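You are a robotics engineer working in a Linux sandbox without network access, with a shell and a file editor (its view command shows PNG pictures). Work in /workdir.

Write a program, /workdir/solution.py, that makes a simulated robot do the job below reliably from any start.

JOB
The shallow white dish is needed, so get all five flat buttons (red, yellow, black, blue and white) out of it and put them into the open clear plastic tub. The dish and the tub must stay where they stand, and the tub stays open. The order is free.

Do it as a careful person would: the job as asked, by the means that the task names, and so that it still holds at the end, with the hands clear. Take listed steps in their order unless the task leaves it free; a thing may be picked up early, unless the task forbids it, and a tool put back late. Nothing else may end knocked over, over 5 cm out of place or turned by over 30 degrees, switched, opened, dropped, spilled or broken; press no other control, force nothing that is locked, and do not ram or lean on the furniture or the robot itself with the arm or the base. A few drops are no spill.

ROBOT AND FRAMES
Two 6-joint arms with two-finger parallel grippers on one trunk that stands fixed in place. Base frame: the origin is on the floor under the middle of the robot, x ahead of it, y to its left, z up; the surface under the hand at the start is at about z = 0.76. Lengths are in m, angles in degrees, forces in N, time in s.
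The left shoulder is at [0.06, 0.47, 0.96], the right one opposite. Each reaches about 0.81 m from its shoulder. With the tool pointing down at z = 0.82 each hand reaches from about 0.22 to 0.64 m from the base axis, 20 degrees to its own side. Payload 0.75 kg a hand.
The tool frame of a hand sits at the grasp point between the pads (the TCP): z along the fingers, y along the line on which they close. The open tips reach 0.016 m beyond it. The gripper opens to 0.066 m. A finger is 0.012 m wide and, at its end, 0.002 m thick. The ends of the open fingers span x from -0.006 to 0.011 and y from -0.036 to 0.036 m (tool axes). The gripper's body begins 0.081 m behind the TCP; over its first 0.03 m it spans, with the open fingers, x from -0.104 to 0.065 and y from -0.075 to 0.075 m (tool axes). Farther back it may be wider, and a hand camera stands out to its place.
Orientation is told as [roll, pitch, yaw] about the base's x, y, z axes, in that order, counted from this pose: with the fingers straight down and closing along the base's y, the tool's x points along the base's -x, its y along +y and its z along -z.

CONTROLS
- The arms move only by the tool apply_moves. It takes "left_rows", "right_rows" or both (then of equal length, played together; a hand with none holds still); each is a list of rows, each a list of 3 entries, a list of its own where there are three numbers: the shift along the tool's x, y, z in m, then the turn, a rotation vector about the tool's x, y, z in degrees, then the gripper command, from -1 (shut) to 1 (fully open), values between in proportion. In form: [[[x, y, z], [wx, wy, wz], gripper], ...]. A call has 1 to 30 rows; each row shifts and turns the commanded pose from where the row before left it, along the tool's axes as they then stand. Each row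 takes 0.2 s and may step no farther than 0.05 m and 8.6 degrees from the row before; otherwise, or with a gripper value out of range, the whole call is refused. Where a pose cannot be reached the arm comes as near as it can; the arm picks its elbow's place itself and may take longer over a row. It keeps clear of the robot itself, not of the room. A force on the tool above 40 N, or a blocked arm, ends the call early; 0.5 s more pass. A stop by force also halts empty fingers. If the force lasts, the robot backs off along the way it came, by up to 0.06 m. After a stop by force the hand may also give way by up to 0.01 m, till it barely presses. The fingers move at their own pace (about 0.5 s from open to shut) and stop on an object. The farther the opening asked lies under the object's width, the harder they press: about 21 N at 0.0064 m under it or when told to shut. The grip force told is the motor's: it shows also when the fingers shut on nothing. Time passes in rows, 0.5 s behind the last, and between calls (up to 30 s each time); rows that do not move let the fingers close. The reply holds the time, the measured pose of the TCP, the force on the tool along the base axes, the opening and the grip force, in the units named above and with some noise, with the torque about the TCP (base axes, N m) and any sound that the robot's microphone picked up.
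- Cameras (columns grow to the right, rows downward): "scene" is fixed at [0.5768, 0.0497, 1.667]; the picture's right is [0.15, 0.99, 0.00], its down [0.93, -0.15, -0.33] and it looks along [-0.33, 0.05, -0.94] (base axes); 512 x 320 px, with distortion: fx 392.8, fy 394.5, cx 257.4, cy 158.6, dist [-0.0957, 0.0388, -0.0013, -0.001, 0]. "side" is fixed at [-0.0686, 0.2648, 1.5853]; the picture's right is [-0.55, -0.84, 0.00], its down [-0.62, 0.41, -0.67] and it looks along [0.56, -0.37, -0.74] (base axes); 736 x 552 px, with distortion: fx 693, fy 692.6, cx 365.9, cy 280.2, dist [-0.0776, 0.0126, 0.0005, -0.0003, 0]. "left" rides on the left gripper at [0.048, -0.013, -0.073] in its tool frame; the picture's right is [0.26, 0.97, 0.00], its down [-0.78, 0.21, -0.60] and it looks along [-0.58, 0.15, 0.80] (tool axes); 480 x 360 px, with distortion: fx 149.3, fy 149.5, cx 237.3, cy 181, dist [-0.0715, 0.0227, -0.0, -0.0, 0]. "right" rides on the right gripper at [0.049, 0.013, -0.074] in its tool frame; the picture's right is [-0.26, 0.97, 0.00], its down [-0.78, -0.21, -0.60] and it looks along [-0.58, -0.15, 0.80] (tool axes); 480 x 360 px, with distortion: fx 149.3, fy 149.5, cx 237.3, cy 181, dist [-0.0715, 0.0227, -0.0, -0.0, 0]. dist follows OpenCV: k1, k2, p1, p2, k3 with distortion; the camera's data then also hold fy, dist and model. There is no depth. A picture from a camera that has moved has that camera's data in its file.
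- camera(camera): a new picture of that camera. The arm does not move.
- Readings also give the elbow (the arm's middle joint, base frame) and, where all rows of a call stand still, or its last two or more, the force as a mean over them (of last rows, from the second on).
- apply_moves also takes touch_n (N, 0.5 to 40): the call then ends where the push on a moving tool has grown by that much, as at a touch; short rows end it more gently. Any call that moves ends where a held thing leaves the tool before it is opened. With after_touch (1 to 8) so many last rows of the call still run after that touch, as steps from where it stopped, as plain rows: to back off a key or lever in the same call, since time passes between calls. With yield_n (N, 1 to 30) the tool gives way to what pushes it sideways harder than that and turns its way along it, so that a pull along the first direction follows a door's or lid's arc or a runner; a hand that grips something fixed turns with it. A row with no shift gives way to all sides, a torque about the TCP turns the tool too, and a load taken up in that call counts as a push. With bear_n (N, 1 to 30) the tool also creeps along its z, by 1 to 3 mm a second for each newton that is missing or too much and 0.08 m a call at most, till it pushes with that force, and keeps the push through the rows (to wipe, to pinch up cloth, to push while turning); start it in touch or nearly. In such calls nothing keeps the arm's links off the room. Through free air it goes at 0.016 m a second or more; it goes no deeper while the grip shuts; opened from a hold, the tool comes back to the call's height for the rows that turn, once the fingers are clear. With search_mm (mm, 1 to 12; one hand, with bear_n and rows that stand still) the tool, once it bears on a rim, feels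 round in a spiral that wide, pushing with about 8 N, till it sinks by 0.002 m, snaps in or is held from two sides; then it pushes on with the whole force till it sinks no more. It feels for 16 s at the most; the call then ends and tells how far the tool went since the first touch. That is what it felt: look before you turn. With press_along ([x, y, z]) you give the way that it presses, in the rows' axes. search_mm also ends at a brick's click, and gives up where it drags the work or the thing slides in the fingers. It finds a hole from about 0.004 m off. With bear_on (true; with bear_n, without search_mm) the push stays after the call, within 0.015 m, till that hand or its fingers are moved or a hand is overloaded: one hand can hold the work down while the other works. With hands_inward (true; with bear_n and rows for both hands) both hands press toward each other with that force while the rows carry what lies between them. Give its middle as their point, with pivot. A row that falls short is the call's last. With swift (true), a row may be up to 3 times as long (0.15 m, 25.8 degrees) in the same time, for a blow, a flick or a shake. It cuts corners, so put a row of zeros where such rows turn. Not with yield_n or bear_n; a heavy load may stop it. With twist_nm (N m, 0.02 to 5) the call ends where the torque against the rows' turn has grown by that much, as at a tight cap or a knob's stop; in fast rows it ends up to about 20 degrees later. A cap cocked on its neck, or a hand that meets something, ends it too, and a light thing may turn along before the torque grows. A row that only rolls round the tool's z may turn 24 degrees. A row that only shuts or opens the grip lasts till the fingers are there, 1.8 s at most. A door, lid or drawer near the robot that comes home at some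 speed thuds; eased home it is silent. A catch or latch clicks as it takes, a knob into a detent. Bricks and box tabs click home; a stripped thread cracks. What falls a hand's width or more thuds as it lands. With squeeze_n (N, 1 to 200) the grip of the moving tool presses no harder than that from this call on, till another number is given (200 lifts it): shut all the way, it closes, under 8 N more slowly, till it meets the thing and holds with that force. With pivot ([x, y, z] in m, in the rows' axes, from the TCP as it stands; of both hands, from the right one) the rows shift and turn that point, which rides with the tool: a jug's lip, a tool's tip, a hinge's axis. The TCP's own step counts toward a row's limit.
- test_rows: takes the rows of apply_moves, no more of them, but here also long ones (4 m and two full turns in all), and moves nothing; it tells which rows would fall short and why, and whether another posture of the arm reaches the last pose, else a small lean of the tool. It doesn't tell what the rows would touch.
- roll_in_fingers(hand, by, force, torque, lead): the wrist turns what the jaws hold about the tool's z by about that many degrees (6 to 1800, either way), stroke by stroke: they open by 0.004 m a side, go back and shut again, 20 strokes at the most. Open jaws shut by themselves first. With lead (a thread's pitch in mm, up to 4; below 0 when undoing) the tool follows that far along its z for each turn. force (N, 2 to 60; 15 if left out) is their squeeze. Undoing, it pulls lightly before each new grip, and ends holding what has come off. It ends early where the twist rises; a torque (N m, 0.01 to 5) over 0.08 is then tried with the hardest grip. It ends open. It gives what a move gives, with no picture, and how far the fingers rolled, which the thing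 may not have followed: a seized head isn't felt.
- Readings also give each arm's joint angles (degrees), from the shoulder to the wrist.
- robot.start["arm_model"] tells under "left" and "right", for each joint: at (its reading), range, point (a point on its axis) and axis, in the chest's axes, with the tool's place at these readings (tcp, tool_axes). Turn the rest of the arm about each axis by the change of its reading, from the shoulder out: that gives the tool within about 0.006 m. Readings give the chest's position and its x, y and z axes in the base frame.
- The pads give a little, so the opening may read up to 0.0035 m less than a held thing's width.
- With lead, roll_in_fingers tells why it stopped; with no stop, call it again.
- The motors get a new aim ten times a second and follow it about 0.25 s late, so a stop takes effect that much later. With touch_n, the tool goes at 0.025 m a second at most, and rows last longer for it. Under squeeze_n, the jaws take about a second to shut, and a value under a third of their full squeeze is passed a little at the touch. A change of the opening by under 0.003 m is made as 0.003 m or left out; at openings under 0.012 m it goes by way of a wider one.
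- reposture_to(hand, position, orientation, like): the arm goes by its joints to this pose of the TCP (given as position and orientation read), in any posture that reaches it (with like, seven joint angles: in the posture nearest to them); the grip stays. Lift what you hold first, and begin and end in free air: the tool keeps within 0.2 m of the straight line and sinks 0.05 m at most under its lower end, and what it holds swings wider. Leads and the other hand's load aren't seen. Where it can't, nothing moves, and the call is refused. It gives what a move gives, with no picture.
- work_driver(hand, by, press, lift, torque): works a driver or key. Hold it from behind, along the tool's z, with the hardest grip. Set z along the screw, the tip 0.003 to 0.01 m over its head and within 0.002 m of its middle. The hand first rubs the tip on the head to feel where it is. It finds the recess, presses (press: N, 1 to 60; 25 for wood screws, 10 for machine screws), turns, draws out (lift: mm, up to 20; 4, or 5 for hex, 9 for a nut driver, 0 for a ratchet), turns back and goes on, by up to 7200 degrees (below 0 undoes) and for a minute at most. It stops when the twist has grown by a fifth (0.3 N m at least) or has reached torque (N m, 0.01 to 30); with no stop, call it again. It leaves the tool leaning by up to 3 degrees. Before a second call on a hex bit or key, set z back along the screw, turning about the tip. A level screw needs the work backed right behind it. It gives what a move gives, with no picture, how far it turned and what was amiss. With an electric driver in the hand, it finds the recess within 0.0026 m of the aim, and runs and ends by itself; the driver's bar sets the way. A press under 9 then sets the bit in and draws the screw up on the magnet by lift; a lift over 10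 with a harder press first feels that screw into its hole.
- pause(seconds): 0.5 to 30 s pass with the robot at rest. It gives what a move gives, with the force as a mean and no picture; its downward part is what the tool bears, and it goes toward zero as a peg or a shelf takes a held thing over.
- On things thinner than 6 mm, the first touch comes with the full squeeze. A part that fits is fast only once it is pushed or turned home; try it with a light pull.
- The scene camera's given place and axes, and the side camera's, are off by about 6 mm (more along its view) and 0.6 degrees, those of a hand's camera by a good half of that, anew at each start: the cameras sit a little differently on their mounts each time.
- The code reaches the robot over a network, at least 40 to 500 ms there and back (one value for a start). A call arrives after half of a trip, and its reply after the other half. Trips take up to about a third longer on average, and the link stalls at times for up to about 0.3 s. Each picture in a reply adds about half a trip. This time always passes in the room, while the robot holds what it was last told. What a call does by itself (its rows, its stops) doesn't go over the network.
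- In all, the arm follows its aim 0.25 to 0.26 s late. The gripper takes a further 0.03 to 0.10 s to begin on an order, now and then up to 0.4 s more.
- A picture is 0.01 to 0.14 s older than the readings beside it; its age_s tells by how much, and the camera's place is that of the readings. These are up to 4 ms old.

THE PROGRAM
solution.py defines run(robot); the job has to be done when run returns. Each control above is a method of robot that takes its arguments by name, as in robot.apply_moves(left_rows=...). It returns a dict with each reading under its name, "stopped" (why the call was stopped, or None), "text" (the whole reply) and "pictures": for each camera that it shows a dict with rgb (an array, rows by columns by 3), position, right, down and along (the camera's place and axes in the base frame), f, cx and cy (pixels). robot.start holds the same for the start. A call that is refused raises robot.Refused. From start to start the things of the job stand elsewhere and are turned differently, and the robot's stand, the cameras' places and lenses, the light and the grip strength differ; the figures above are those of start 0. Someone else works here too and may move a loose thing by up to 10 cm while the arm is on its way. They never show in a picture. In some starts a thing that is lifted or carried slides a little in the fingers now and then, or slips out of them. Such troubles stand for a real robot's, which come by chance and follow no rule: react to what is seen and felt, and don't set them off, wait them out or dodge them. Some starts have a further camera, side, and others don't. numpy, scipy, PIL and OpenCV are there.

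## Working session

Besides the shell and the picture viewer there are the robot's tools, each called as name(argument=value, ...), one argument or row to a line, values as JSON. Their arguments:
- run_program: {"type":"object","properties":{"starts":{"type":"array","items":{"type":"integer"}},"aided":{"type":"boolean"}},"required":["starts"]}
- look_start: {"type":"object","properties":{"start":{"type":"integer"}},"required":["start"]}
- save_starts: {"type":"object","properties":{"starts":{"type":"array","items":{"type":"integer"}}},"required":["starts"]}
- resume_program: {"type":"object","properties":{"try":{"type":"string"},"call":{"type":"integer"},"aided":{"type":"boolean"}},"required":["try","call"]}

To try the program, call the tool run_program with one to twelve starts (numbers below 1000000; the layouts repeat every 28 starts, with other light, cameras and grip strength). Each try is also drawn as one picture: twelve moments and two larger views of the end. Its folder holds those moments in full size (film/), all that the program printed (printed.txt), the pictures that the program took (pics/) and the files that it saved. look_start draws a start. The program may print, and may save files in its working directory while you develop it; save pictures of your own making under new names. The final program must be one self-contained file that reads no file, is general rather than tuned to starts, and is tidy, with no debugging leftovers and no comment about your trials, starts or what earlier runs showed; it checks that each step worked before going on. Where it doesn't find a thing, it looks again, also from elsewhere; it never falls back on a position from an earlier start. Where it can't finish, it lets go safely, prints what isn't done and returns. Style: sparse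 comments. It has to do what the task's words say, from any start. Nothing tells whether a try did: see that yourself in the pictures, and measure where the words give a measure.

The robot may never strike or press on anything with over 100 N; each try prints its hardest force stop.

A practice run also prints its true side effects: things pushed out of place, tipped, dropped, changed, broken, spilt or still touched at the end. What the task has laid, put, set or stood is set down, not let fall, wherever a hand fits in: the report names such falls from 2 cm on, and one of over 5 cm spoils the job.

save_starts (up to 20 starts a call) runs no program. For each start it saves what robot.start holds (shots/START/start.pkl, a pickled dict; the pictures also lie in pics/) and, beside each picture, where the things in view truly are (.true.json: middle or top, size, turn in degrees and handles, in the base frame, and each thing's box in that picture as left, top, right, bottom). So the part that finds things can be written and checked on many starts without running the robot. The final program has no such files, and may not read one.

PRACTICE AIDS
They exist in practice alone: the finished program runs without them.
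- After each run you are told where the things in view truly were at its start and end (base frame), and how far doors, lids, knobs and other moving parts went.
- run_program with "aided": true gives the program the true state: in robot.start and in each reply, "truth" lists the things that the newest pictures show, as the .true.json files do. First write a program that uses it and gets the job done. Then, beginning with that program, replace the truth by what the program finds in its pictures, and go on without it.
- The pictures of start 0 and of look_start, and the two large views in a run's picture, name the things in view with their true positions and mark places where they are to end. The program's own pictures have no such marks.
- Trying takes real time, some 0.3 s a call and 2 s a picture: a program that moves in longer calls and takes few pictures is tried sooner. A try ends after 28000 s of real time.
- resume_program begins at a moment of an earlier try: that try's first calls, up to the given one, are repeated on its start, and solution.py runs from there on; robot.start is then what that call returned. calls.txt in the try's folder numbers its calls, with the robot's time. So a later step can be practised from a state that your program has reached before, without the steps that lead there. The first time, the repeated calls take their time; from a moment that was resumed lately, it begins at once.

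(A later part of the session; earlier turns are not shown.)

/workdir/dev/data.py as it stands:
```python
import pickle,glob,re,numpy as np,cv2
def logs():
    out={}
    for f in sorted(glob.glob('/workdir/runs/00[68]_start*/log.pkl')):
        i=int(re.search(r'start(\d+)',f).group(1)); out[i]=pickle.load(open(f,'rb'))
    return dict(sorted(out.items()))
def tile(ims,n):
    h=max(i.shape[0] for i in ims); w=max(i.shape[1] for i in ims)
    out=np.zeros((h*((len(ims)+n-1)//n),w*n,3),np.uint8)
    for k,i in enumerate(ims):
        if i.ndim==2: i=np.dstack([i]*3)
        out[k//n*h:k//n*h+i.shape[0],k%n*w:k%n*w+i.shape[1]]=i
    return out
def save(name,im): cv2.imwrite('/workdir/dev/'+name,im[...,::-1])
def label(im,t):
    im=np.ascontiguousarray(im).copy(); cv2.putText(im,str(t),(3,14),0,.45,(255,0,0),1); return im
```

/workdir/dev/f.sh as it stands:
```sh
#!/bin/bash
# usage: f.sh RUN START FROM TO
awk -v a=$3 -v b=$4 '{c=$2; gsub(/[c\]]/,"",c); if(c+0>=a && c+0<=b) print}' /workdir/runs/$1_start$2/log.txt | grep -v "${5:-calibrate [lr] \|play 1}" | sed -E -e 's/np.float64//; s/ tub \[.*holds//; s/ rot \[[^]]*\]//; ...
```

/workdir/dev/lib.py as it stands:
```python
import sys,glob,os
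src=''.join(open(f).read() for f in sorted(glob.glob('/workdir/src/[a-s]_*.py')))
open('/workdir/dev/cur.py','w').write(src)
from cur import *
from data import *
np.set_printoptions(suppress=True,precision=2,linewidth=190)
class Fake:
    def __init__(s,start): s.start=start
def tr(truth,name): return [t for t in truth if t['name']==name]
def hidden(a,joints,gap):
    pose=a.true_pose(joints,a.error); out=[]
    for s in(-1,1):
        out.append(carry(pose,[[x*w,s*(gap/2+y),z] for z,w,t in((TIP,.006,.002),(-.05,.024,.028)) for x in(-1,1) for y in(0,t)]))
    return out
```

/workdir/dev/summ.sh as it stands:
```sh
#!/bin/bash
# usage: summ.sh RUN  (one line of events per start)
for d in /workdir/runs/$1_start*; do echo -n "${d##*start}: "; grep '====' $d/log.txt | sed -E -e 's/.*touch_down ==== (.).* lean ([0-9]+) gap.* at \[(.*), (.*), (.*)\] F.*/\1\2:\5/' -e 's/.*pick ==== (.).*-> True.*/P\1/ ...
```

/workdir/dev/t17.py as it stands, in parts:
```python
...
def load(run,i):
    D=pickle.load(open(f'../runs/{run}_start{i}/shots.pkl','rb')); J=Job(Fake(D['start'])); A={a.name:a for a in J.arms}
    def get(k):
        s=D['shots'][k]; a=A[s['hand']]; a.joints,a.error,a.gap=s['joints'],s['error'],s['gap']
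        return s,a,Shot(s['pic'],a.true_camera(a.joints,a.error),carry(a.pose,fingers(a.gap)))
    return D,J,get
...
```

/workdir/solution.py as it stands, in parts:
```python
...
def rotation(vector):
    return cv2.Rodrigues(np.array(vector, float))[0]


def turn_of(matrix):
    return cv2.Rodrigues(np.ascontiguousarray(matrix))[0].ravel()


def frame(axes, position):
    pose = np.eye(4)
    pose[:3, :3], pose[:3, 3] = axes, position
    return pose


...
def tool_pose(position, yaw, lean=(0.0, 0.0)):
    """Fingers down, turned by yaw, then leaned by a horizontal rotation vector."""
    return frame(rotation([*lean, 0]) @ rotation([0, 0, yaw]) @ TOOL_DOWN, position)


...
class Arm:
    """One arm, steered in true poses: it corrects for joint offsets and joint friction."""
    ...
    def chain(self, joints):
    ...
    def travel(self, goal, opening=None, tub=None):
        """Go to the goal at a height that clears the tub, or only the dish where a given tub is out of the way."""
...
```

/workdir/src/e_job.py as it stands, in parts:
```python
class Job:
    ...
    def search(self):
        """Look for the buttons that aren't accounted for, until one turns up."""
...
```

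run_program(
  starts=[13,16,23,24,41,31,33,57,62,66,74,80],
  aided=true,
)

```text
start 13: the program ran to its end; ended at 423 s after 309 calls; force stops 0; side effects: none; picture: runs/015_start13/film.png
truly, at the start (base frame, m): button middle [0.43, 0.127, 0.766], turned -90.0 degrees; plastic tub middle [0.306, -0.101, 0.818], turned -71.0 degrees; button middle [0.408, 0.143, 0.766], turned -90.0 degrees; button middle [0.452, 0.143, 0.766], turned -90.0 degrees; button middle [0.416, 0.169, 0.766], turned -90.0 degrees; button middle [0.444, 0.169, 0.766], turned -90.0 degrees; button dish middle [0.43, 0.15, 0.772], turned -90.0 degrees; threaded needle middle [0.541, -0.003, 0.76], turned -9.0 degrees; sewing thread middle [0.585, -0.168, 0.76]
truly, at the end (base frame, m): button middle [0.419, -0.091, 0.773], turned -136.0 degrees; plastic tub middle [0.399, -0.094, 0.818], turned -70.0 degrees; button middle [0.419, -0.083, 0.769], turned 121.0 degrees; button middle [0.415, -0.092, 0.776], turned 150.0 degrees; button middle [0.416, -0.087, 0.766], turned -56.0 degrees; button middle [0.416, -0.089, 0.78], turned -113.0 degrees; wrist strap middle [0.576, -0.33, 0.762]; button dish middle [0.43, 0.144, 0.772], turned -90.0 degrees; charging cable plug middle [0.625, -0.348, 0.763], turned -54.0 degrees; power bank middle [0.661, -0.415, 0.772], turned -101.0 degrees; sewing thread middle [0.585, -0.168, 0.76]
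All buttons are in the tub.

start 16: the program ran to its end; ended at 512 s after 292 calls; force stops 0; side effects: none; picture: runs/015_start16/film.png
truly, at the start (base frame, m): button middle [0.38, 0.077, 0.766], turned -90.0 degrees; plastic tub middle [0.366, -0.107, 0.818], turned 92.0 degrees; button middle [0.358, 0.093, 0.766], turned -90.0 degrees; button middle [0.402, 0.093, 0.766], turned -90.0 degrees; button middle [0.366, 0.119, 0.766], turned -90.0 degrees; button middle [0.394, 0.119, 0.766], turned -90.0 degrees; button dish middle [0.38, 0.1, 0.772], turned -90.0 degrees; threaded needle middle [0.491, -0.053, 0.76], turned -9.0 degrees; sewing thread middle [0.535, -0.218, 0.76]
truly, at the end (base frame, m): button middle [0.384, -0.027, 0.773], turned 108.0 degrees; plastic tub middle [0.372, -0.028, 0.818], turned 92.0 degrees; button middle [0.409, -0.029, 0.77], turned -178.0 degrees; button middle [0.391, -0.027, 0.769], turned -29.0 degrees; button middle [0.365, -0.026, 0.768], turned -39.0 degrees; button middle [0.386, -0.026, 0.766], turned -172.0 degrees; wrist strap middle [0.526, -0.38, 0.762]; charging cable plug middle [0.575, -0.398, 0.763], turned -54.0 degrees; button dish middle [0.386, 0.098, 0.772], turned -86.0 degrees; sewing thread middle [0.535, -0.218, 0.76]; power bank middle [0.611, -0.465, 0.772], turned -101.0 degrees; handwritten list middle [0.644, 0.527, 0.76], its own corners [[0.517, 0.541, 0.76], [0.588, 0.412, 0.76], [0.772, 0.512, 0.76], [0.701, 0.642, 0.76]], 100% lying open
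All buttons are in the tub.

start 23: the program ran to its end; ended at 489 s after 326 calls; force stops 0; side effects: none; picture: runs/015_start23/film.png
truly, at the start (base frame, m): button middle [0.38, 0.077, 0.766], turned -90.0 degrees; plastic tub middle [0.371, -0.105, 0.818], turned -119.0 degrees; button middle [0.358, 0.093, 0.766], turned -90.0 degrees; button middle [0.402, 0.093, 0.766], turned -90.0 degrees; button middle [0.366, 0.119, 0.766], turned -90.0 degrees; button middle [0.394, 0.119, 0.766], turned -90.0 degrees; button dish middle [0.38, 0.1, 0.772], turned -90.0 degrees; sewing thread middle [0.535, -0.218, 0.76]
truly, at the end (base frame, m): button middle [0.385, -0.111, 0.78], turned 66.0 degrees; plastic tub middle [0.371, -0.105, 0.818], turned -119.0 degrees; button middle [0.387, -0.111, 0.766], turned 166.0 degrees; button middle [0.387, -0.111, 0.777], turned 86.0 degrees; button middle [0.385, -0.112, 0.769], turned 123.0 degrees; button middle [0.389, -0.113, 0.773], turned -161.0 degrees; wrist strap middle [0.526, -0.38, 0.762]; charging cable plug middle [0.575, -0.398, 0.763], turned -54.0 degrees; sewing thread middle [0.535, -0.218, 0.76]; power bank middle [0.611, -0.465, 0.772], turned -101.0 degrees; button dish middle [0.382, 0.095, 0.772], turned -89.0 degrees; handwritten list middle [0.644, 0.527, 0.76], its own corners [[0.517, 0.541, 0.76], [0.588, 0.412, 0.76], [0.772, 0.512, 0.76], [0.701, 0.642, 0.76]], 100% lying open
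All buttons are in the tub.

start 24: the program ran to its end; ended at 213 s after 137 calls; force stops 0; side effects: none; picture: runs/015_start24/film.png
truly, at the start (base frame, m): button middle [0.43, 0.127, 0.766], turned -90.0 degrees; plastic tub middle [0.37, -0.055, 0.818], turned -130.0 degrees; button middle [0.408, 0.143, 0.766], turned -90.0 degrees; button middle [0.452, 0.143, 0.766], turned -90.0 degrees; button middle [0.416, 0.169, 0.766], turned -90.0 degrees; button middle [0.444, 0.169, 0.766], turned -90.0 degrees; button dish middle [0.43, 0.15, 0.772], turned -90.0 degrees; sewing thread middle [0.585, -0.168, 0.76]
truly, at the end (base frame, m): button middle [0.374, -0.061, 0.766], turned 77.0 degrees; plastic tub middle [0.37, -0.056, 0.818], turned -130.0 degrees; button middle [0.359, -0.039, 0.769], turned -119.0 degrees; button middle [0.375, -0.057, 0.769], turned 0.0 degrees; button middle [0.359, -0.045, 0.766], turned -168.0 degrees; button middle [0.373, -0.055, 0.773], turned 82.0 degrees; button dish middle [0.437, 0.145, 0.772], turned -90.0 degrees; wrist strap middle [0.576, -0.33, 0.762]; charging cable plug middle [0.625, -0.348, 0.763], turned -54.0 degrees; power bank middle [0.661, -0.415, 0.772], turned -101.0 degrees
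All buttons are in the tub.

start 41: the program ran to its end; ended at 227 s after 156 calls; force stops 0; side effects: none; picture: runs/015_start41/film.png
truly, at the start (base frame, m): button middle [0.43, 0.127, 0.766], turned -90.0 degrees; plastic tub middle [0.306, -0.101, 0.818], turned -71.0 degrees; button middle [0.408, 0.143, 0.766], turned -90.0 degrees; button middle [0.452, 0.143, 0.766], turned -90.0 degrees; button middle [0.416, 0.169, 0.766], turned -90.0 degrees; button middle [0.444, 0.169, 0.766], turned -90.0 degrees; button dish middle [0.43, 0.15, 0.772], turned -90.0 degrees; sewing thread middle [0.585, -0.168, 0.76]
truly, at the end (base frame, m): button middle [0.32, -0.124, 0.766], turned -59.0 degrees; plastic tub middle [0.306, -0.101, 0.818], turned -71.0 degrees; button middle [0.304, -0.094, 0.769], turned -147.0 degrees; button middle [0.315, -0.104, 0.771], turned -134.0 degrees; button middle [0.302, -0.093, 0.766], turned 161.0 degrees; button middle [0.301, -0.091, 0.773], turned -22.0 degrees; button dish middle [0.43, 0.146, 0.772], turned -89.0 degrees; wrist strap middle [0.576, -0.33, 0.762]; charging cable plug middle [0.625, -0.348, 0.763], turned -54.0 degrees; power bank middle [0.661, -0.415, 0.772], turned -101.0 degrees
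All buttons are in the tub.

start 31: the program ran to its end; ended at 415 s after 244 calls; force stops 0; side effects: none; picture: runs/015_start31/film.png
truly, at the start (base frame, m): button middle [0.38, -0.023, 0.766], turned -90.0 degrees; plastic tub middle [0.318, -0.183, 0.818], turned -14.0 degrees; button middle [0.358, -0.007, 0.766], turned -90.0 degrees; button middle [0.402, -0.007, 0.766], turned -90.0 degrees; button middle [0.366, 0.019, 0.766], turned -90.0 degrees; button middle [0.394, 0.019, 0.766], turned -90.0 degrees; button dish middle [0.38, 0.0, 0.772], turned -90.0 degrees; sewing thread middle [0.535, -0.318, 0.76]; pair of shorts middle [0.617, -0.096, 0.766], its own corners [[0.539, 0.037, 0.761], [0.525, 0.041, 0.761], [0.555, -0.321, 0.762], [0.505, -0.198, 0.762]], 56% lying open
truly, at the end (base frame, m): button middle [0.322, -0.167, 0.773], turned -12.0 degrees; plastic tub middle [0.318, -0.182, 0.818], turned -14.0 degrees; button middle [0.322, -0.17, 0.777], turned -132.0 degrees; button middle [0.323, -0.165, 0.78], turned -108.0 degrees; button middle [0.323, -0.166, 0.766], turned -53.0 degrees; button middle [0.323, -0.173, 0.769], turned -105.0 degrees; wrist strap middle [0.526, -0.48, 0.762]; sewing thread middle [0.535, -0.318, 0.76]; charging cable plug middle [0.575, -0.498, 0.763], turned -54.0 degrees; power bank middle [0.611, -0.565, 0.772], turned -101.0 degrees
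All buttons are in the tub.

start 33: the program ran to its end; ended at 202 s after 133 calls; force stops 0; side effects: none; picture: runs/015_start33/film.png
truly, at the start (base frame, m): button middle [0.38, -0.023, 0.766], turned -90.0 degrees; plastic tub middle [0.355, -0.17, 0.818], turned 117.0 degrees; button middle [0.358, -0.007, 0.766], turned -90.0 degrees; button middle [0.402, -0.007, 0.766], turned -90.0 degrees; button middle [0.366, 0.019, 0.766], turned -90.0 degrees; button middle [0.394, 0.019, 0.766], turned -90.0 degrees; button dish middle [0.38, 0.0, 0.772], turned -90.0 degrees; sewing thread middle [0.535, -0.318, 0.76]
truly, at the end (base frame, m): button middle [0.372, -0.163, 0.777], turned -153.0 degrees; plastic tub middle [0.355, -0.17, 0.818], turned 117.0 degrees; button middle [0.37, -0.163, 0.766], turned -178.0 degrees; button middle [0.368, -0.164, 0.773], turned -89.0 degrees; button middle [0.361, -0.18, 0.768], turned -19.0 degrees; button middle [0.377, -0.158, 0.769], turned -127.0 degrees; wrist strap middle [0.526, -0.48, 0.762]; sewing thread middle [0.535, -0.318, 0.76]; charging cable plug middle [0.575, -0.498, 0.763], turned -54.0 degrees; power bank middle [0.611, -0.565, 0.772], turned -101.0 degrees; handwritten list middle [0.644, 0.427, 0.76], its own corners [[0.517, 0.441, 0.76], [0.588, 0.312, 0.76], [0.772, 0.412, 0.76], [0.701, 0.542, 0.76]], 100% lying open
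All buttons are in the tub.

start 57: the program ran to its end; ended at 507 s after 318 calls; force stops 0; side effects: none; picture: runs/015_start57/film.png
truly, at the start (base frame, m): button middle [0.43, 0.127, 0.766], turned -90.0 degrees; plastic tub middle [0.379, -0.107, 0.818], turned 132.0 degrees; button middle [0.408, 0.143, 0.766], turned -90.0 degrees; button middle [0.452, 0.143, 0.766], turned -90.0 degrees; button middle [0.416, 0.169, 0.766], turned -90.0 degrees; button middle [0.444, 0.169, 0.766], turned -90.0 degrees; button dish middle [0.43, 0.15, 0.772], turned -90.0 degrees; threaded needle middle [0.541, -0.003, 0.76], turned -9.0 degrees
truly, at the end (base frame, m): button middle [0.394, -0.093, 0.773], turned -98.0 degrees; plastic tub middle [0.38, -0.107, 0.818], turned 132.0 degrees; button middle [0.394, -0.092, 0.769], turned 151.0 degrees; button middle [0.38, -0.109, 0.769], turned 160.0 degrees; button middle [0.395, -0.094, 0.766], turned 142.0 degrees; button middle [0.379, -0.11, 0.766], turned 40.0 degrees; button dish middle [0.435, 0.145, 0.772], turned -89.0 degrees; wrist strap middle [0.576, -0.33, 0.762]; charging cable plug middle [0.625, -0.348, 0.763], turned -54.0 degrees; power bank middle [0.661, -0.415, 0.772], turned -101.0 degrees
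All buttons are in the tub.

start 62: the program ran to its end; ended at 475 s after 304 calls; force stops 0; side effects: none; picture: runs/015_start62/film.png
truly, at the start (base frame, m): button middle [0.38, 0.077, 0.766], turned -90.0 degrees; plastic tub middle [0.39, -0.133, 0.818], turned 7.0 degrees; button middle [0.358, 0.093, 0.766], turned -90.0 degrees; button middle [0.402, 0.093, 0.766], turned -90.0 degrees; button middle [0.366, 0.119, 0.766], turned -90.0 degrees; button middle [0.394, 0.119, 0.766], turned -90.0 degrees; button dish middle [0.38, 0.1, 0.772], turned -90.0 degrees; sewing thread middle [0.535, -0.218, 0.76]
truly, at the end (base frame, m): button middle [0.388, -0.115, 0.773], turned -25.0 degrees; plastic tub middle [0.39, -0.132, 0.818], turned 7.0 degrees; button middle [0.389, -0.118, 0.766], turned -70.0 degrees; button middle [0.39, -0.116, 0.777], turned -100.0 degrees; button middle [0.387, -0.112, 0.769], turned -85.0 degrees; button middle [0.389, -0.117, 0.78], turned -24.0 degrees; wrist strap middle [0.526, -0.38, 0.762]; charging cable plug middle [0.575, -0.398, 0.763], turned -54.0 degrees; sewing thread middle [0.535, -0.218, 0.76]; button dish middle [0.387, 0.099, 0.772], turned -90.0 degrees; power bank middle [0.611, -0.465, 0.772], turned -101.0 degrees
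All buttons are in the tub.

start 66: the program ran to its end; ended at 474 s after 295 calls; force stops 0; side effects: none; picture: runs/015_start66/film.png
truly, at the start (base frame, m): button middle [0.43, 0.027, 0.766], turned -90.0 degrees; plastic tub middle [0.412, -0.158, 0.818], turned -175.0 degrees; button middle [0.408, 0.043, 0.766], turned -90.0 degrees; button middle [0.452, 0.043, 0.766], turned -90.0 degrees; button middle [0.416, 0.069, 0.766], turned -90.0 degrees; button middle [0.444, 0.069, 0.766], turned -90.0 degrees; button dish middle [0.43, 0.05, 0.772], turned -90.0 degrees; threaded needle middle [0.541, -0.103, 0.76], turned -9.0 degrees
truly, at the end (base frame, m): button middle [0.411, -0.144, 0.776], turned -19.0 degrees; plastic tub middle [0.412, -0.157, 0.818], turned -175.0 degrees; button middle [0.406, -0.139, 0.766], turned -51.0 degrees; button middle [0.409, -0.147, 0.78], turned -33.0 degrees; button middle [0.41, -0.139, 0.773], turned -57.0 degrees; button middle [0.411, -0.138, 0.769], turned -84.0 degrees; wrist strap middle [0.576, -0.43, 0.762]; sewing thread middle [0.585, -0.268, 0.76]; charging cable plug middle [0.625, -0.448, 0.763], turned -54.0 degrees; button dish middle [0.424, 0.044, 0.772], turned -89.0 degrees
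All buttons are in the tub.

start 74: the program ran to its end; ended at 635 s after 375 calls; force stops 0; side effects: none; picture: runs/015_start74/film.png
truly, at the start (base frame, m): button middle [0.38, -0.023, 0.766], turned -90.0 degrees; plastic tub middle [0.351, -0.237, 0.818], turned -81.0 degrees; button middle [0.358, -0.007, 0.766], turned -90.0 degrees; button middle [0.402, -0.007, 0.766], turned -90.0 degrees; button middle [0.366, 0.019, 0.766], turned -90.0 degrees; button middle [0.394, 0.019, 0.766], turned -90.0 degrees; button dish middle [0.38, 0.0, 0.772], turned -90.0 degrees; sewing thread middle [0.535, -0.318, 0.76]
truly, at the end (base frame, m): plastic tub middle [0.352, -0.236, 0.818], turned -81.0 degrees; button middle [0.388, -0.238, 0.768], turned -109.0 degrees; button middle [0.368, -0.235, 0.773], turned -169.0 degrees; button middle [0.367, -0.237, 0.777], turned 82.0 degrees; wrist strap middle [0.526, -0.48, 0.762]; sewing thread middle [0.535, -0.318, 0.76]; handwritten list middle [0.644, 0.427, 0.76], its own corners [[0.517, 0.441, 0.76], [0.588, 0.312, 0.76], [0.772, 0.412, 0.76], [0.701, 0.542, 0.76]], 100% lying open; power bank middle [0.611, -0.565, 0.772], turned -101.0 degrees
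All buttons are in the tub.

start 80: the program ran to its end; ended at 217 s after 139 calls; force stops 0; side effects: none; picture: runs/015_start80/film.png
truly, at the start (base frame, m): button middle [0.43, 0.127, 0.766], turned -90.0 degrees; plastic tub middle [0.37, -0.055, 0.818], turned -130.0 degrees; button middle [0.408, 0.143, 0.766], turned -90.0 degrees; button middle [0.452, 0.143, 0.766], turned -90.0 degrees; button middle [0.416, 0.169, 0.766], turned -90.0 degrees; button middle [0.444, 0.169, 0.766], turned -90.0 degrees; button dish middle [0.43, 0.15, 0.772], turned -90.0 degrees; threaded needle middle [0.541, -0.003, 0.76], turned -9.0 degrees; sewing thread middle [0.585, -0.168, 0.76]
truly, at the end (base frame, m): button middle [0.375, -0.062, 0.769], turned -104.0 degrees; plastic tub middle [0.37, -0.056, 0.818], turned -130.0 degrees; button middle [0.372, -0.061, 0.766], turned 27.0 degrees; button middle [0.371, -0.059, 0.773], turned -9.0 degrees; button middle [0.364, -0.042, 0.768], turned -2.0 degrees; button middle [0.37, -0.061, 0.777], turned 76.0 degrees; button dish middle [0.434, 0.147, 0.772], turned -90.0 degrees; wrist strap middle [0.576, -0.33, 0.762]; charging cable plug middle [0.625, -0.348, 0.763], turned -54.0 degrees; power bank middle [0.661, -0.415, 0.772], turned -101.0 degrees
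All buttons are in the tub.
```

```bash
cd /workdir; dev/summ.sh 015
```

```text
13: tub(306,-101) dish(430,150) search cl T0:-2.1 Pl SLIP D tub(399,-94) dish(428,147) search cr T0:2.9 Pr D T0:-0.4 Pl T0:-0.7 S T0:0.9 HELD Pr HELD NODELIVER D T0:-0.3 Pl T0:-0.8 S T0:0.4 Pr D T5:0.4 Pl T0:0.3 S T0:0.1 Pr D T0:0.2 Pl T0:-0.8 dish(430,144) S T0:0.1 Pr D 
16: tub(366,-107) dish(380,100) search cl T0:3.3 Pl T0:0.7 dish(378,98) S tub(370,-25) cr HELD F25:13.4 HELD MISSr-blue HELD F25:14.6 HELD MISSl-blue T20:1.3 SLIP HELD MISSl-blue HELD MISSr-blue F25:9.2 HELD MISSl-blue HELD F30:16.7 HELD MISSr-blue T5:-0.1 HELD Pl D T30:2.3 HELD Pl tub(371,-27) D T20:0.7 HELD MISSl-red dish(381,98) T10:-0.0 HELD Pl SLIP D T25:-1.8 Pl dish(384,97) D T30:1.0 Pl dish(386,98) D 
23: tub(371,-105) dish(380,100) search cl T0:5.5 Pl T0:-0.4 dish(377,98) S cr T0:6.0 Pr D T5:0.1 Pl T0:-0.5 S T0:0.2 Pr D T0:0.8 Pl T0:-0.7 dish(379,96) S T0:0.3 Pr D T0:0.3 Pl T0:-0.5 dish(379,93) S T0:0.2 Pr D T0:-0.1 MISSl-yellow dish(382,96) NOTUB MISSr-yellow T0:-0.0 Pl T0:-0.7 S T0:0.1 Pr D 
24: tub(370,-55) dish(430,150) search cl T0:-0.6 Pl dish(432,148) D T0:-0.1 Pl dish(432,146) D T5:0.1 HELD Pl dish(434,145) D T0:0.1 Pl D T0:0.0 Pl dish(437,145) D 
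31: tub(318,-183) dish(380,0) search cr NOTUB MISSr-red T5:-2.6 HELD Pr dish(382,-2) D BLIND T5:1.6 Pr D T0:2.3 MISSr-black BLIND T0:-0.8 Pr D cl T0:0.8 HELD Pl T0:-0.1 dish(385,-9) S T0:-0.1 Pr D T5:0.1 HELD Pl HELD NOSET T0:1.2 dish(385,-12) S T0:-0.2 Pr D 
33: tub(355,-170) dish(380,0) search cr T0:2.3 Pr D T0:0.3 Pr D T5:0.4 Pr D T0:-0.1 Pr D T5:-0.5 Pr dish(383,0) D 
41: tub(306,-101) dish(430,150) search cl T0:-0.2 Pl D T0:-0.3 Pl dish(430,148) D T0:0.2 Pl D F0:3.4 MISSl-black T0:0.2 Pl D T0:0.1 Pl dish(430,146) D 
57: tub(379,-107) dish(430,150) search cl T5:-1.3 Pl T0:0.3 dish(432,148) S cr T0:3.4 HELD Pr D T5:-0.2 Pl T0:0.4 S T0:0.3 Pr D T0:0.6 Pl T0:0.1 dish(434,146) S NOTUB MISSr-white T10:0.6 Pr D T0:0.3 Pl T0:-0.1 S T0:-0.3 Pr D T0:0.2 Pl T0:1.3 S T0:0.1 Pr D 
62: tub(390,-133) dish(380,100) search cl T0:2.3 Pl T0:-0.0 dish(383,101) S cr T0:5.3 Pr D T0:0.7 Pl T0:-0.4 S MISSr-blue T0:0.0 Pr D T0:0.1 Pl T0:-0.5 dish(385,99) S T0:0.1 Pr D T0:0.0 Pl T0:-0.5 S T0:0.1 Pr D T0:0.2 Pl T0:-0.5 dish(387,99) S T0:0.2 Pr D 
66: tub(412,-158) dish(430,50) search cl T0:1.9 HELD Pl T0:-0.1 dish(427,49) S cr T0:0.3 HELD Pr D T0:0.2 Pl T0:-0.0 dish(425,45) S T0:-0.0 Pr HELD NODELIVER D T0:0.2 Pl T0:-0.3 dish(424,43) S T0:-0.1 HELD Pr D MISSr-yellow T0:0.2 Pl T0:-0.2 S T0:0.1 HELD Pr D HELD F0:1.3 HELD MISSl-black T15:0.3 HELD Pr D 
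74: tub(351,-237) dish(380,0) search cr T0:-1.4 MISSr-blue T0:-0.9 MISSr-red T0:-3.7 Pr dish(379,-2) D T0:-0.6 HELD Pr dish(381,0) D T10:-0.1 MISSr-white cl T0:-1.0 Pl T0:0.5 dish(380,3) S T0:-0.3 MISSr-red DISMISS-red MISSr-red search T10:-0.5 HELD Pr D T0:0.4 Pl T0:0.3 dish(382,3) S T0:-0.2 Pr D DISMISS-white MISSl-white search DISMISS-white MISSl-white search T10:0.5 MISSr-white dish(394,2) T0:-0.1 Pl T0:0.2 dish(397,1) S T0:-0.0 Pr D 
80: tub(370,-55) dish(430,150) search cl T0:-1.1 Pl D T0:0.2 Pl D T0:-0.1 Pl dish(433,150) D T5:0.3 Pl D T0:0.0 Pl dish(434,147) D 
```

```bash
cd /workdir; dev/f.sh 015 16 50 112 'calibrate [lr] \|play 1\|shot' | cut -c1-135
```

```text
[87 c50] move r to [265.2, 40.4, 927.0] yaw 68 lean 0 err [0.1, 0.5, -0.7] gap 31.0  
[87 c51] look blue[275.3, 48.6]0.96
[90 c52] move r to [360.8, -111.3, 927.0] yaw 50 lean 0 err [1.0, -1.6, -0.7] gap 31.0  
[90 c53] ==== TRUE plastic tub [370.0, -25.0, 818.0] 92.0 0
[90 c53] look 
[93 c54] move r to [372.1, 90.2, 927.0] yaw 61 lean 25 err [-3.7, 1.1, 1.9] gap 31.0  
[93 c55] look white[390.6, 114.7]0.66 yellow[378.6, 72.3]0.95 red[356.6, 88.0]0.98 black[399.5, 87.5]0.98
[97 c56] move r to [280.0, -400.0, 1000.0] yaw 0 lean 0 err [1.7, 1.7, -1.4] gap 31.0  
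[97 c57] survey True dish [372.1, 90.2] tub [365.2, -29.7] 0.68
[97 c57] calibrate ==== right ('blue', (0.0)) -> True False
[105 c58] move r to [264.5, 39.5, 927.0] yaw 150 lean 25 err [-2.0, -2.4, 0.0] gap 36.0  
[105 c59] look blue[267.1, 37.6]0.97
[108 c60] move r to [263.7, 39.6, 822.0] yaw 150 lean 25 err [-0.7, 1.8, 2.6] gap 36.0  
[108 c61] look white[384.7, 109.2]0.63 blue[266.0, 38.6]0.96
[108 c62] check_tub past the arm [365.3, -29.5] 0.74 0.974 
[110 c63] move r to [262.6, 40.6, 790.0] yaw 150 lean 25 err [2.3, 3.2, 3.6] gap 36.0  
[110 c64] look white[384.5, 109.4]0.67 blue[265.8, 38.4]0.89
[112 c65] move r to [262.4, 40.4, 786.0] yaw 150 lean 25 err [1.8, 1.3, 4.4] gap 36.0  
[114 c66] move r to [262.4, 40.4, 786.0] yaw 150 lean 25 err [1.3, 0.6, 4.3] gap 36.0  
[115 c67] move r to [262.4, 40.4, 786.0] yaw 150 lean 25 err [1.3, 0.6, 4.4] gap 36.0  
[117 c68] move r to [263.7, 41.0, 781.5] yaw 150 lean 25 err [-0.0, 0.2, 8.9] gap 36.0 ==== FAIL 
[117 c68] touch_down ==== False lean 25 gap 36 at [1.3, 0.8, 13.4]
[118 c69] move r to [263.7, 41.2, 825.0] yaw 150 lean 25 err [-0.2, 1.5, 8.9] gap 36.0 ==== FAIL 
[118 c69] pick ==== right ('blue',) -> False False
[124 c70] move r to [280.0, -400.0, 1000.0] yaw 0 lean 0 err [-3.2, 0.3, 9.6] gap 36.0  
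[124 c71] survey True dish [372.1, 90.2] tub [365.3, -29.7] 0.69
[136 c73] move l to [262.4, 40.4, 927.0] yaw 150 lean 25 err [3.2, 2.8, 0.6] gap 35.7  
[136 c74] look blue[266.3, 40.9]0.94
[138 c75] move l to [262.9, 42.9, 822.0] yaw 150 lean 25 err [0.8, -0.7, 1.4] gap 35.7  
[138 c76] look white[387.2, 111.4]0.69 blue[267.4, 41.9]0.81
[138 c77] check_tub past the arm [365.2, -29.7] 0.73 0.973 
[141 c78] move l to [263.9, 43.9, 790.0] yaw 150 lean 25 err [1.4, 0.2, 5.4] gap 35.7  
[141 c79] look white[387.5, 111.8]0.53 blue[267.7, 41.5]0.80
[144 c80] move l to [264.3, 43.5, 786.0] yaw 150 lean 25 err [-0.5, 0.2, 5.9] gap 35.7  
[145 c81] move l to [263.7, 43.7, 779.5] yaw 150 lean 25 err [0.1, -0.3, 12.1] gap 35.7 ==== FAIL 
[145 c81] touch_down ==== False lean 25 gap 36 at [-0.4, -0.1, 14.6]
[147 c82] move l to [263.8, 43.4, 825.0] yaw 150 lean 25 err [1.7, -4.7, 19.9] gap 35.7 ==== FAIL 
[147 c82] pick ==== left ('blue',) -> False False
[155 c84] move l to [280.0, 400.0, 1000.0] yaw 0 lean 0 err [4.0, -1.4, 19.1] gap 35.7  
[155 c85] survey True dish [372.0, 90.3] tub [365.3, -29.9] 0.66
[161 c86] move l to [265.8, 44.0, 927.0] yaw -53 lean 20 err [-0.6, 0.0, 0.5] gap 35.7  
[161 c87] look white[385.4, 111.5]0.54 blue[266.1, 40.9]0.96
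[164 c88] move l to [264.1, 43.4, 822.1] yaw -53 lean 20 err [-3.3, 2.8, 3.4] gap 35.7  
[164 c89] look white[385.3, 111.5]0.54 blue[266.3, 40.4]0.89
[164 c90] check_tub past the arm [365.3, -29.7] 0.75 0.973 
[167 c91] move l to [264.3, 43.0, 790.1] yaw -53 lean 20 err [-0.9, 2.8, 0.8] gap 35.7  
[167 c92] look white[386.2, 110.9]0.50 blue[267.5, 39.7]0.84
[170 c93] move l to [265.5, 42.2, 790.1] yaw -53 lean 20 err [0.3, -0.8, 1.3] gap 35.7  
[170 c94] look blue[267.8, 39.2]0.83
[173 c95] move l to [265.8, 41.7, 786.1] yaw -53 lean 20 err [0.8, 1.4, 0.7] gap 35.7  
[174 c96] move l to [265.8, 41.7, 786.1] yaw -53 lean 20 err [-0.5, 0.7, -0.4] gap 35.7  
[175 c97] move l to [265.4, 42.4, 779.6] yaw -53 lean 20 err [0.2, -0.4, 0.8] gap 35.7  
[179 c101] touch_down ==== True lean 20 gap 25 at [0.0, 0.7, 1.3]
[180 c102] grip l gap 19.8 at [265.6, 41.7, 779.4] 21.6 
[182 c103] move l to [265.6, 41.7, 825.0] yaw -52 lean 20 err [0.9, -3.1, -26.0] gap 0.0 ==== FAIL stopped in row 3 (left hand): the he
[184 c104] grip l gap 36.0 at [266.7, 38.5, 798.9] 0.1 
[185 c105] move l to [266.7, 38.5, 825.0] yaw -52 lean 21 err [0.8, -2.9, -11.6] gap 36.0 ==== FAIL 
[185 c105] pick ==== left ('blue',) -> False False
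[189 c106] move l to [280.0, 400.0, 1000.0] yaw 0 lean 0 err [8.5, -4.1, -8.6] gap 36.0  
[189 c107] survey True dish [372.0, 90.2] tub [365.3, -29.8] 0.69
[198 c108] move r to [263.0, 39.8, 927.0] yaw 172 lean 30 err [-8.8, 4.0, -24.9] gap 36.0  
[198 c109] look white[384.8, 109.3]0.50 blue[268.9, 31.6]0.95
[200 c110] move r to [264.1, 32.2, 825.0] yaw 172 lean 30 err [0.4, -1.1, 0.0] gap 36.0  
[201 c111] move r to [264.1, 32.2, 821.9] yaw 172 lean 30 err [0.8, -0.7, -0.4] gap 36.0  
[201 c112] look blue[268.8, 31.7]0.92
```

View /workdir/runs/015_start16/film.png

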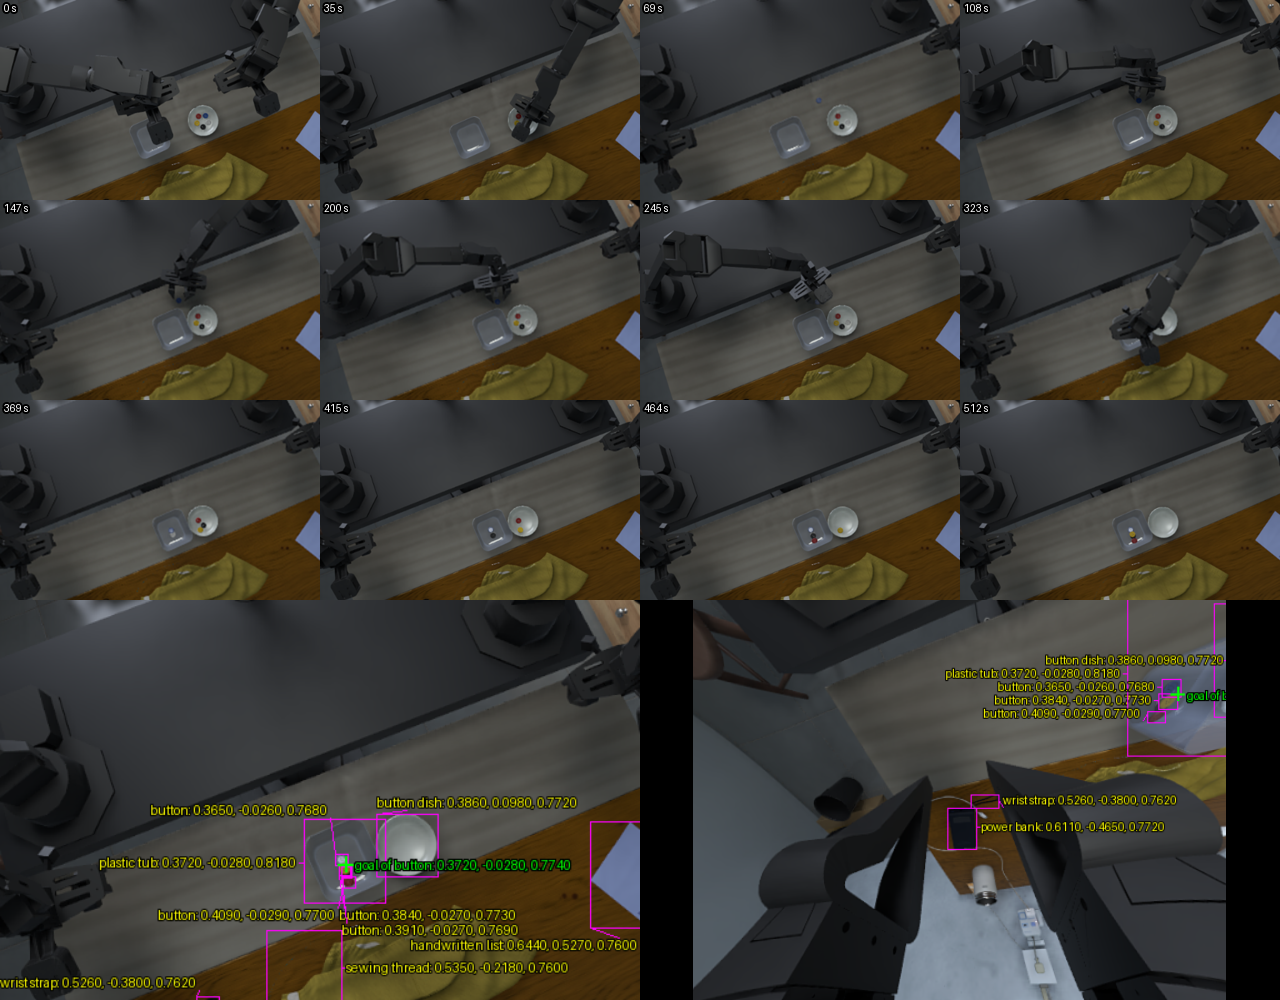

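```bash
cd /workdir; ls runs/015_start16 | head; sed -n '66,70p;80,83p' runs/015_start16/calls.txt | cut -c1-400; grep -E 'c(63|65|66|67|68|78|80|81)\] move' runs/015_start16/log.txt | sed -E 's/.*(err.*)/\1/'
```

```text
calls.txt
film
film.png
log.txt
pics
printed.txt
shots.pkl
solution.py
66 114.0 s apply_moves
67 115.3 s apply_moves
68 116.7 s apply_moves
69 118.5 s apply_moves
70 124.2 s apply_moves
80 143.9 s apply_moves
81 145.1 s apply_moves
82 146.8 s apply_moves
83 153.7 s apply_moves
err [2.3, 3.2, 3.6] rot [1.1, -0.2, 0.1] gap 36.0 F [0.2, 4.7, 5.2]  
err [1.8, 1.3, 4.4] rot [0.6, 0.0, 0.0] gap 36.0 F [1.2, 1.8, 3.9]  
err [1.3, 0.6, 4.3] rot [0.2, -0.1, -0.2] gap 36.0 F [-4.6, -29.5, 4.4]  
err [1.3, 0.6, 4.4] rot [0.1, -0.0, -0.1] gap 36.0 F [-5.2, -26.5, 4.3]  
err [-0.0, 0.2, 8.9] rot [0.0, 0.0, 0.0] gap 36.0 F [-4.9, -24.1, 4.1] ==== FAIL 
err [1.4, 0.2, 5.4] rot [0.0, -0.4, 0.4] gap 35.7 F [2.1, -3.5, 6.0]  
err [-0.5, 0.2, 5.9] rot [-0.0, 0.1, 0.2] gap 35.7 F [-3.7, 10.2, 5.0]  
err [0.1, -0.3, 12.1] rot [-0.1, 0.1, -0.1] gap 35.7 F [-4.1, 10.0, 4.3] ==== FAIL 
```

View /workdir/start0/pics/000_side.png

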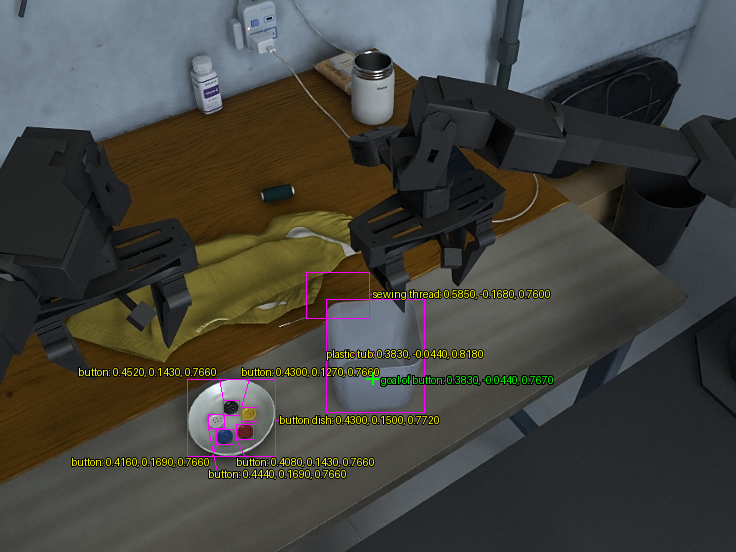

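```bash
cd /workdir; cp solution.py /tmp/sol_debug.py; cat src/[a-d]_*.py > solution.py; cat >> solution.py <<'E'

import pickle
def run(robot):
    arm = Arm(robot, "right", []); out = []
    left = Arm(robot, "left", []); left.travel(tool_pose([.28,.4,1.0],0))
    arm.travel(tool_pose([.3,0,.93],1.0), .031)
    now = arm.chain(arm.aim)[0]
    for x, y in ((.23,.0),(.265,.04),(.3,0),(.265,-.12)):
        for yaw in range(-60,181,30):
            for lean in (-30,-15,0,15,30):
                axes = tool_pose([0,0,0], np.radians(yaw))[:3,:3] @ rotation([0,np.radians(lean),0])
                top = frame(axes,[x,y,.88])
                c = np.linalg.inv(now) @ top
                rows = [[c[:3,3].tolist(), np.degrees(turn_of(c[:3,:3])).tolist(), 0.0]] + [[(axes.T @ [0,0,-.005]).tolist(),[0,0,0],0.0]]*28
                try: r = robot.test_rows(right_rows=rows)
                except robot.Refused as e: r = {'text': 'REFUSED '+str(e)}
                out.append((x,y,yaw,lean,r['text']))
                if len(out) == 1: print(list(r))
    pickle.dump(out, open('map.pkl','wb'))
E
```

```text
(no output)
```

run_program(
  starts=[16],
  aided=true,
)

```text
start 16: the program ran to its end; ended at 48 s after 182 calls; force stops 0; side effects: none; picture: runs/016_start16/film.png
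truly, at the start (base frame, m): button middle [0.38, 0.077, 0.766], turned -90.0 degrees; plastic tub middle [0.366, -0.107, 0.818], turned 92.0 degrees; button middle [0.358, 0.093, 0.766], turned -90.0 degrees; button middle [0.402, 0.093, 0.766], turned -90.0 degrees; button middle [0.366, 0.119, 0.766], turned -90.0 degrees; button middle [0.394, 0.119, 0.766], turned -90.0 degrees; button dish middle [0.38, 0.1, 0.772], turned -90.0 degrees; threaded needle middle [0.491, -0.053, 0.76], turned -9.0 degrees; sewing thread middle [0.535, -0.218, 0.76]
truly, at the end (base frame, m): button middle [0.38, 0.077, 0.766], turned -90.0 degrees; plastic tub middle [0.366, -0.107, 0.818], turned 92.0 degrees; button middle [0.358, 0.093, 0.766], turned -90.0 degrees; button middle [0.402, 0.093, 0.766], turned -90.0 degrees; button middle [0.366, 0.119, 0.766], turned -90.0 degrees; button middle [0.394, 0.119, 0.766], turned -90.0 degrees; button dish middle [0.38, 0.1, 0.772], turned -90.0 degrees; threaded needle middle [0.491, -0.053, 0.76], turned -9.0 degrees; sewing thread middle [0.535, -0.218, 0.76]; pair of shorts middle [0.617, 0.004, 0.766], its own corners [[0.539, 0.137, 0.761], [0.525, 0.141, 0.761], [0.555, -0.221, 0.762], [0.505, -0.098, 0.762]], 56% lying open
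['stopped', 'text', 'right hand would fall short', 'truth', 'pictures']
```

```bash
cd /workdir; cp /tmp/sol_debug.py solution.py; python3 - <<'E'
import pickle,re
M=pickle.load(open('runs/016_start16/map.pkl','rb'))
seen=set()
for m in M:
    k=re.sub(r'[-\d.]+','#',m[4])[:60]
    if k not in seen and len(seen)<5: seen.add(k); print(m[:4],m[4][:700]); print()
E
```

```text
(0.23, 0.0, -60, -30) right hand would fall short: row 18, 19, 20, 21, 22, 23, 24, 25, 26, 27, 28, 29 (row 18: the arm would meet the robot's body; short by 0.006 m and 0.0 degrees; no clear posture reaches the last pose from here)

(0.23, 0.0, -60, -15) right hand would fall short: row 21, 22, 23, 24, 25, 26, 27, 28, 29 (row 21: the arm would meet the robot's body; short by 0.006 m and 0.0 degrees; no clear posture reaches the last pose from here; it does with the tool turned by [8.0, 28.0, -5.0] degrees about the base axes)

(0.23, 0.0, -60, 0) right hand would fall short: row 27, 28, 29 (row 27: the arm would meet the robot's body; short by 0.004 m and 0.0 degrees; no clear posture reaches the last pose from here; it does with the tool turned by [-8.0, 13.0, 0.0] degrees about the base axes)

(0.23, 0.0, -60, 30) every row is in reach

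(0.23, 0.0, 0, -15) right hand would fall short: row 23, 24, 25, 26, 27, 28, 29 (row 23: the arm would meet the robot's body; short by 0.003 m and 0.0 degrees; no clear posture reaches the last pose from here; it does with the tool turned by [0.0, 30.0, 1.0] degrees about the base axes)
```

```bash
cd /workdir/dev; cat > t23.py <<'E'
from lib import *
import re
M=pickle.load(open('../runs/016_start16/map.pkl','rb'))
rows={}; data=[]
for x,y,yaw,lean,t in M:
    m=re.search(r"row (\d+): (.*?); short by ([\d.]+)",t)
    z=None
    if m: z=.88-(int(m[1])-1)*.005+float(m[3])
    rows.setdefault((x,y,yaw),[]).append('  -  ' if not m else f"{z*1000:4.0f}{'b' if 'body' in m[2] else '?'}")
    if not m or 'body' in m[2]: data.append((x,y,yaw,lean,z))
for k,v in rows.items(): print(k,*v)
pickle.dump(data,open('t23.pkl','wb'))
E
python3 t23.py
```

```text
(0.23, 0.0, -60)  801b  786b  754b  754b   -  
(0.23, 0.0, -30)  802b  785b   -     -     -  
(0.23, 0.0, 0)  793b  773b  756b   -     -  
(0.23, 0.0, 30)  802b  784b  753b   -     -  
(0.23, 0.0, 60)  802b  788b  754b  752b  878?
(0.23, 0.0, 90)  773b  760b  754b  760b  771b
(0.23, 0.0, 120)   -    754b  755b  783b  800b
(0.23, 0.0, 150)   -     -     -    781b  802b
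(0.23, 0.0, 180)   -     -     -    762b  797b
(0.265, 0.04, -60)  890?   -     -     -     -  
(0.265, 0.04, -30)  753b   -     -     -     -  
(0.265, 0.04, 0)  788b   -     -     -    751?
(0.265, 0.04, 30)  785b   -     -     -    911?
(0.265, 0.04, 60)  767b   -     -    887?  915?
(0.265, 0.04, 90)   -     -     -    885?  915?
(0.265, 0.04, 120)   -     -     -     -    906?
(0.265, 0.04, 150)   -     -     -    759b  793b
(0.265, 0.04, 180)  751?   -     -    760b  796b
(0.3, 0, -60)   -     -     -     -     -  
(0.3, 0, -30)   -     -     -     -     -  
(0.3, 0, 0)   -     -     -     -     -  
(0.3, 0, 30)   -     -     -     -    892?
(0.3, 0, 60)   -     -     -     -    898?
(0.3, 0, 90)   -     -     -     -    896?
(0.3, 0, 120)   -     -     -     -     -  
(0.3, 0, 150)   -     -     -    746b  794b
(0.3, 0, 180)   -     -     -    760b  796b
(0.265, -0.12, -60)  771b   -     -     -     -  
(0.265, -0.12, -30)  756b   -     -     -     -  
(0.265, -0.12, 0)  791b   -     -     -     -  
(0.265, -0.12, 30)  789b   -     -     -     -  
(0.265, -0.12, 60)  770b   -     -     -     -  
(0.265, -0.12, 90)   -     -     -     -     -  
(0.265, -0.12, 120)   -     -     -     -    786b
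(0.265, -0.12, 150)   -     -     -    762b  797b
(0.265, -0.12, 180)   -     -     -    763b  799b
```

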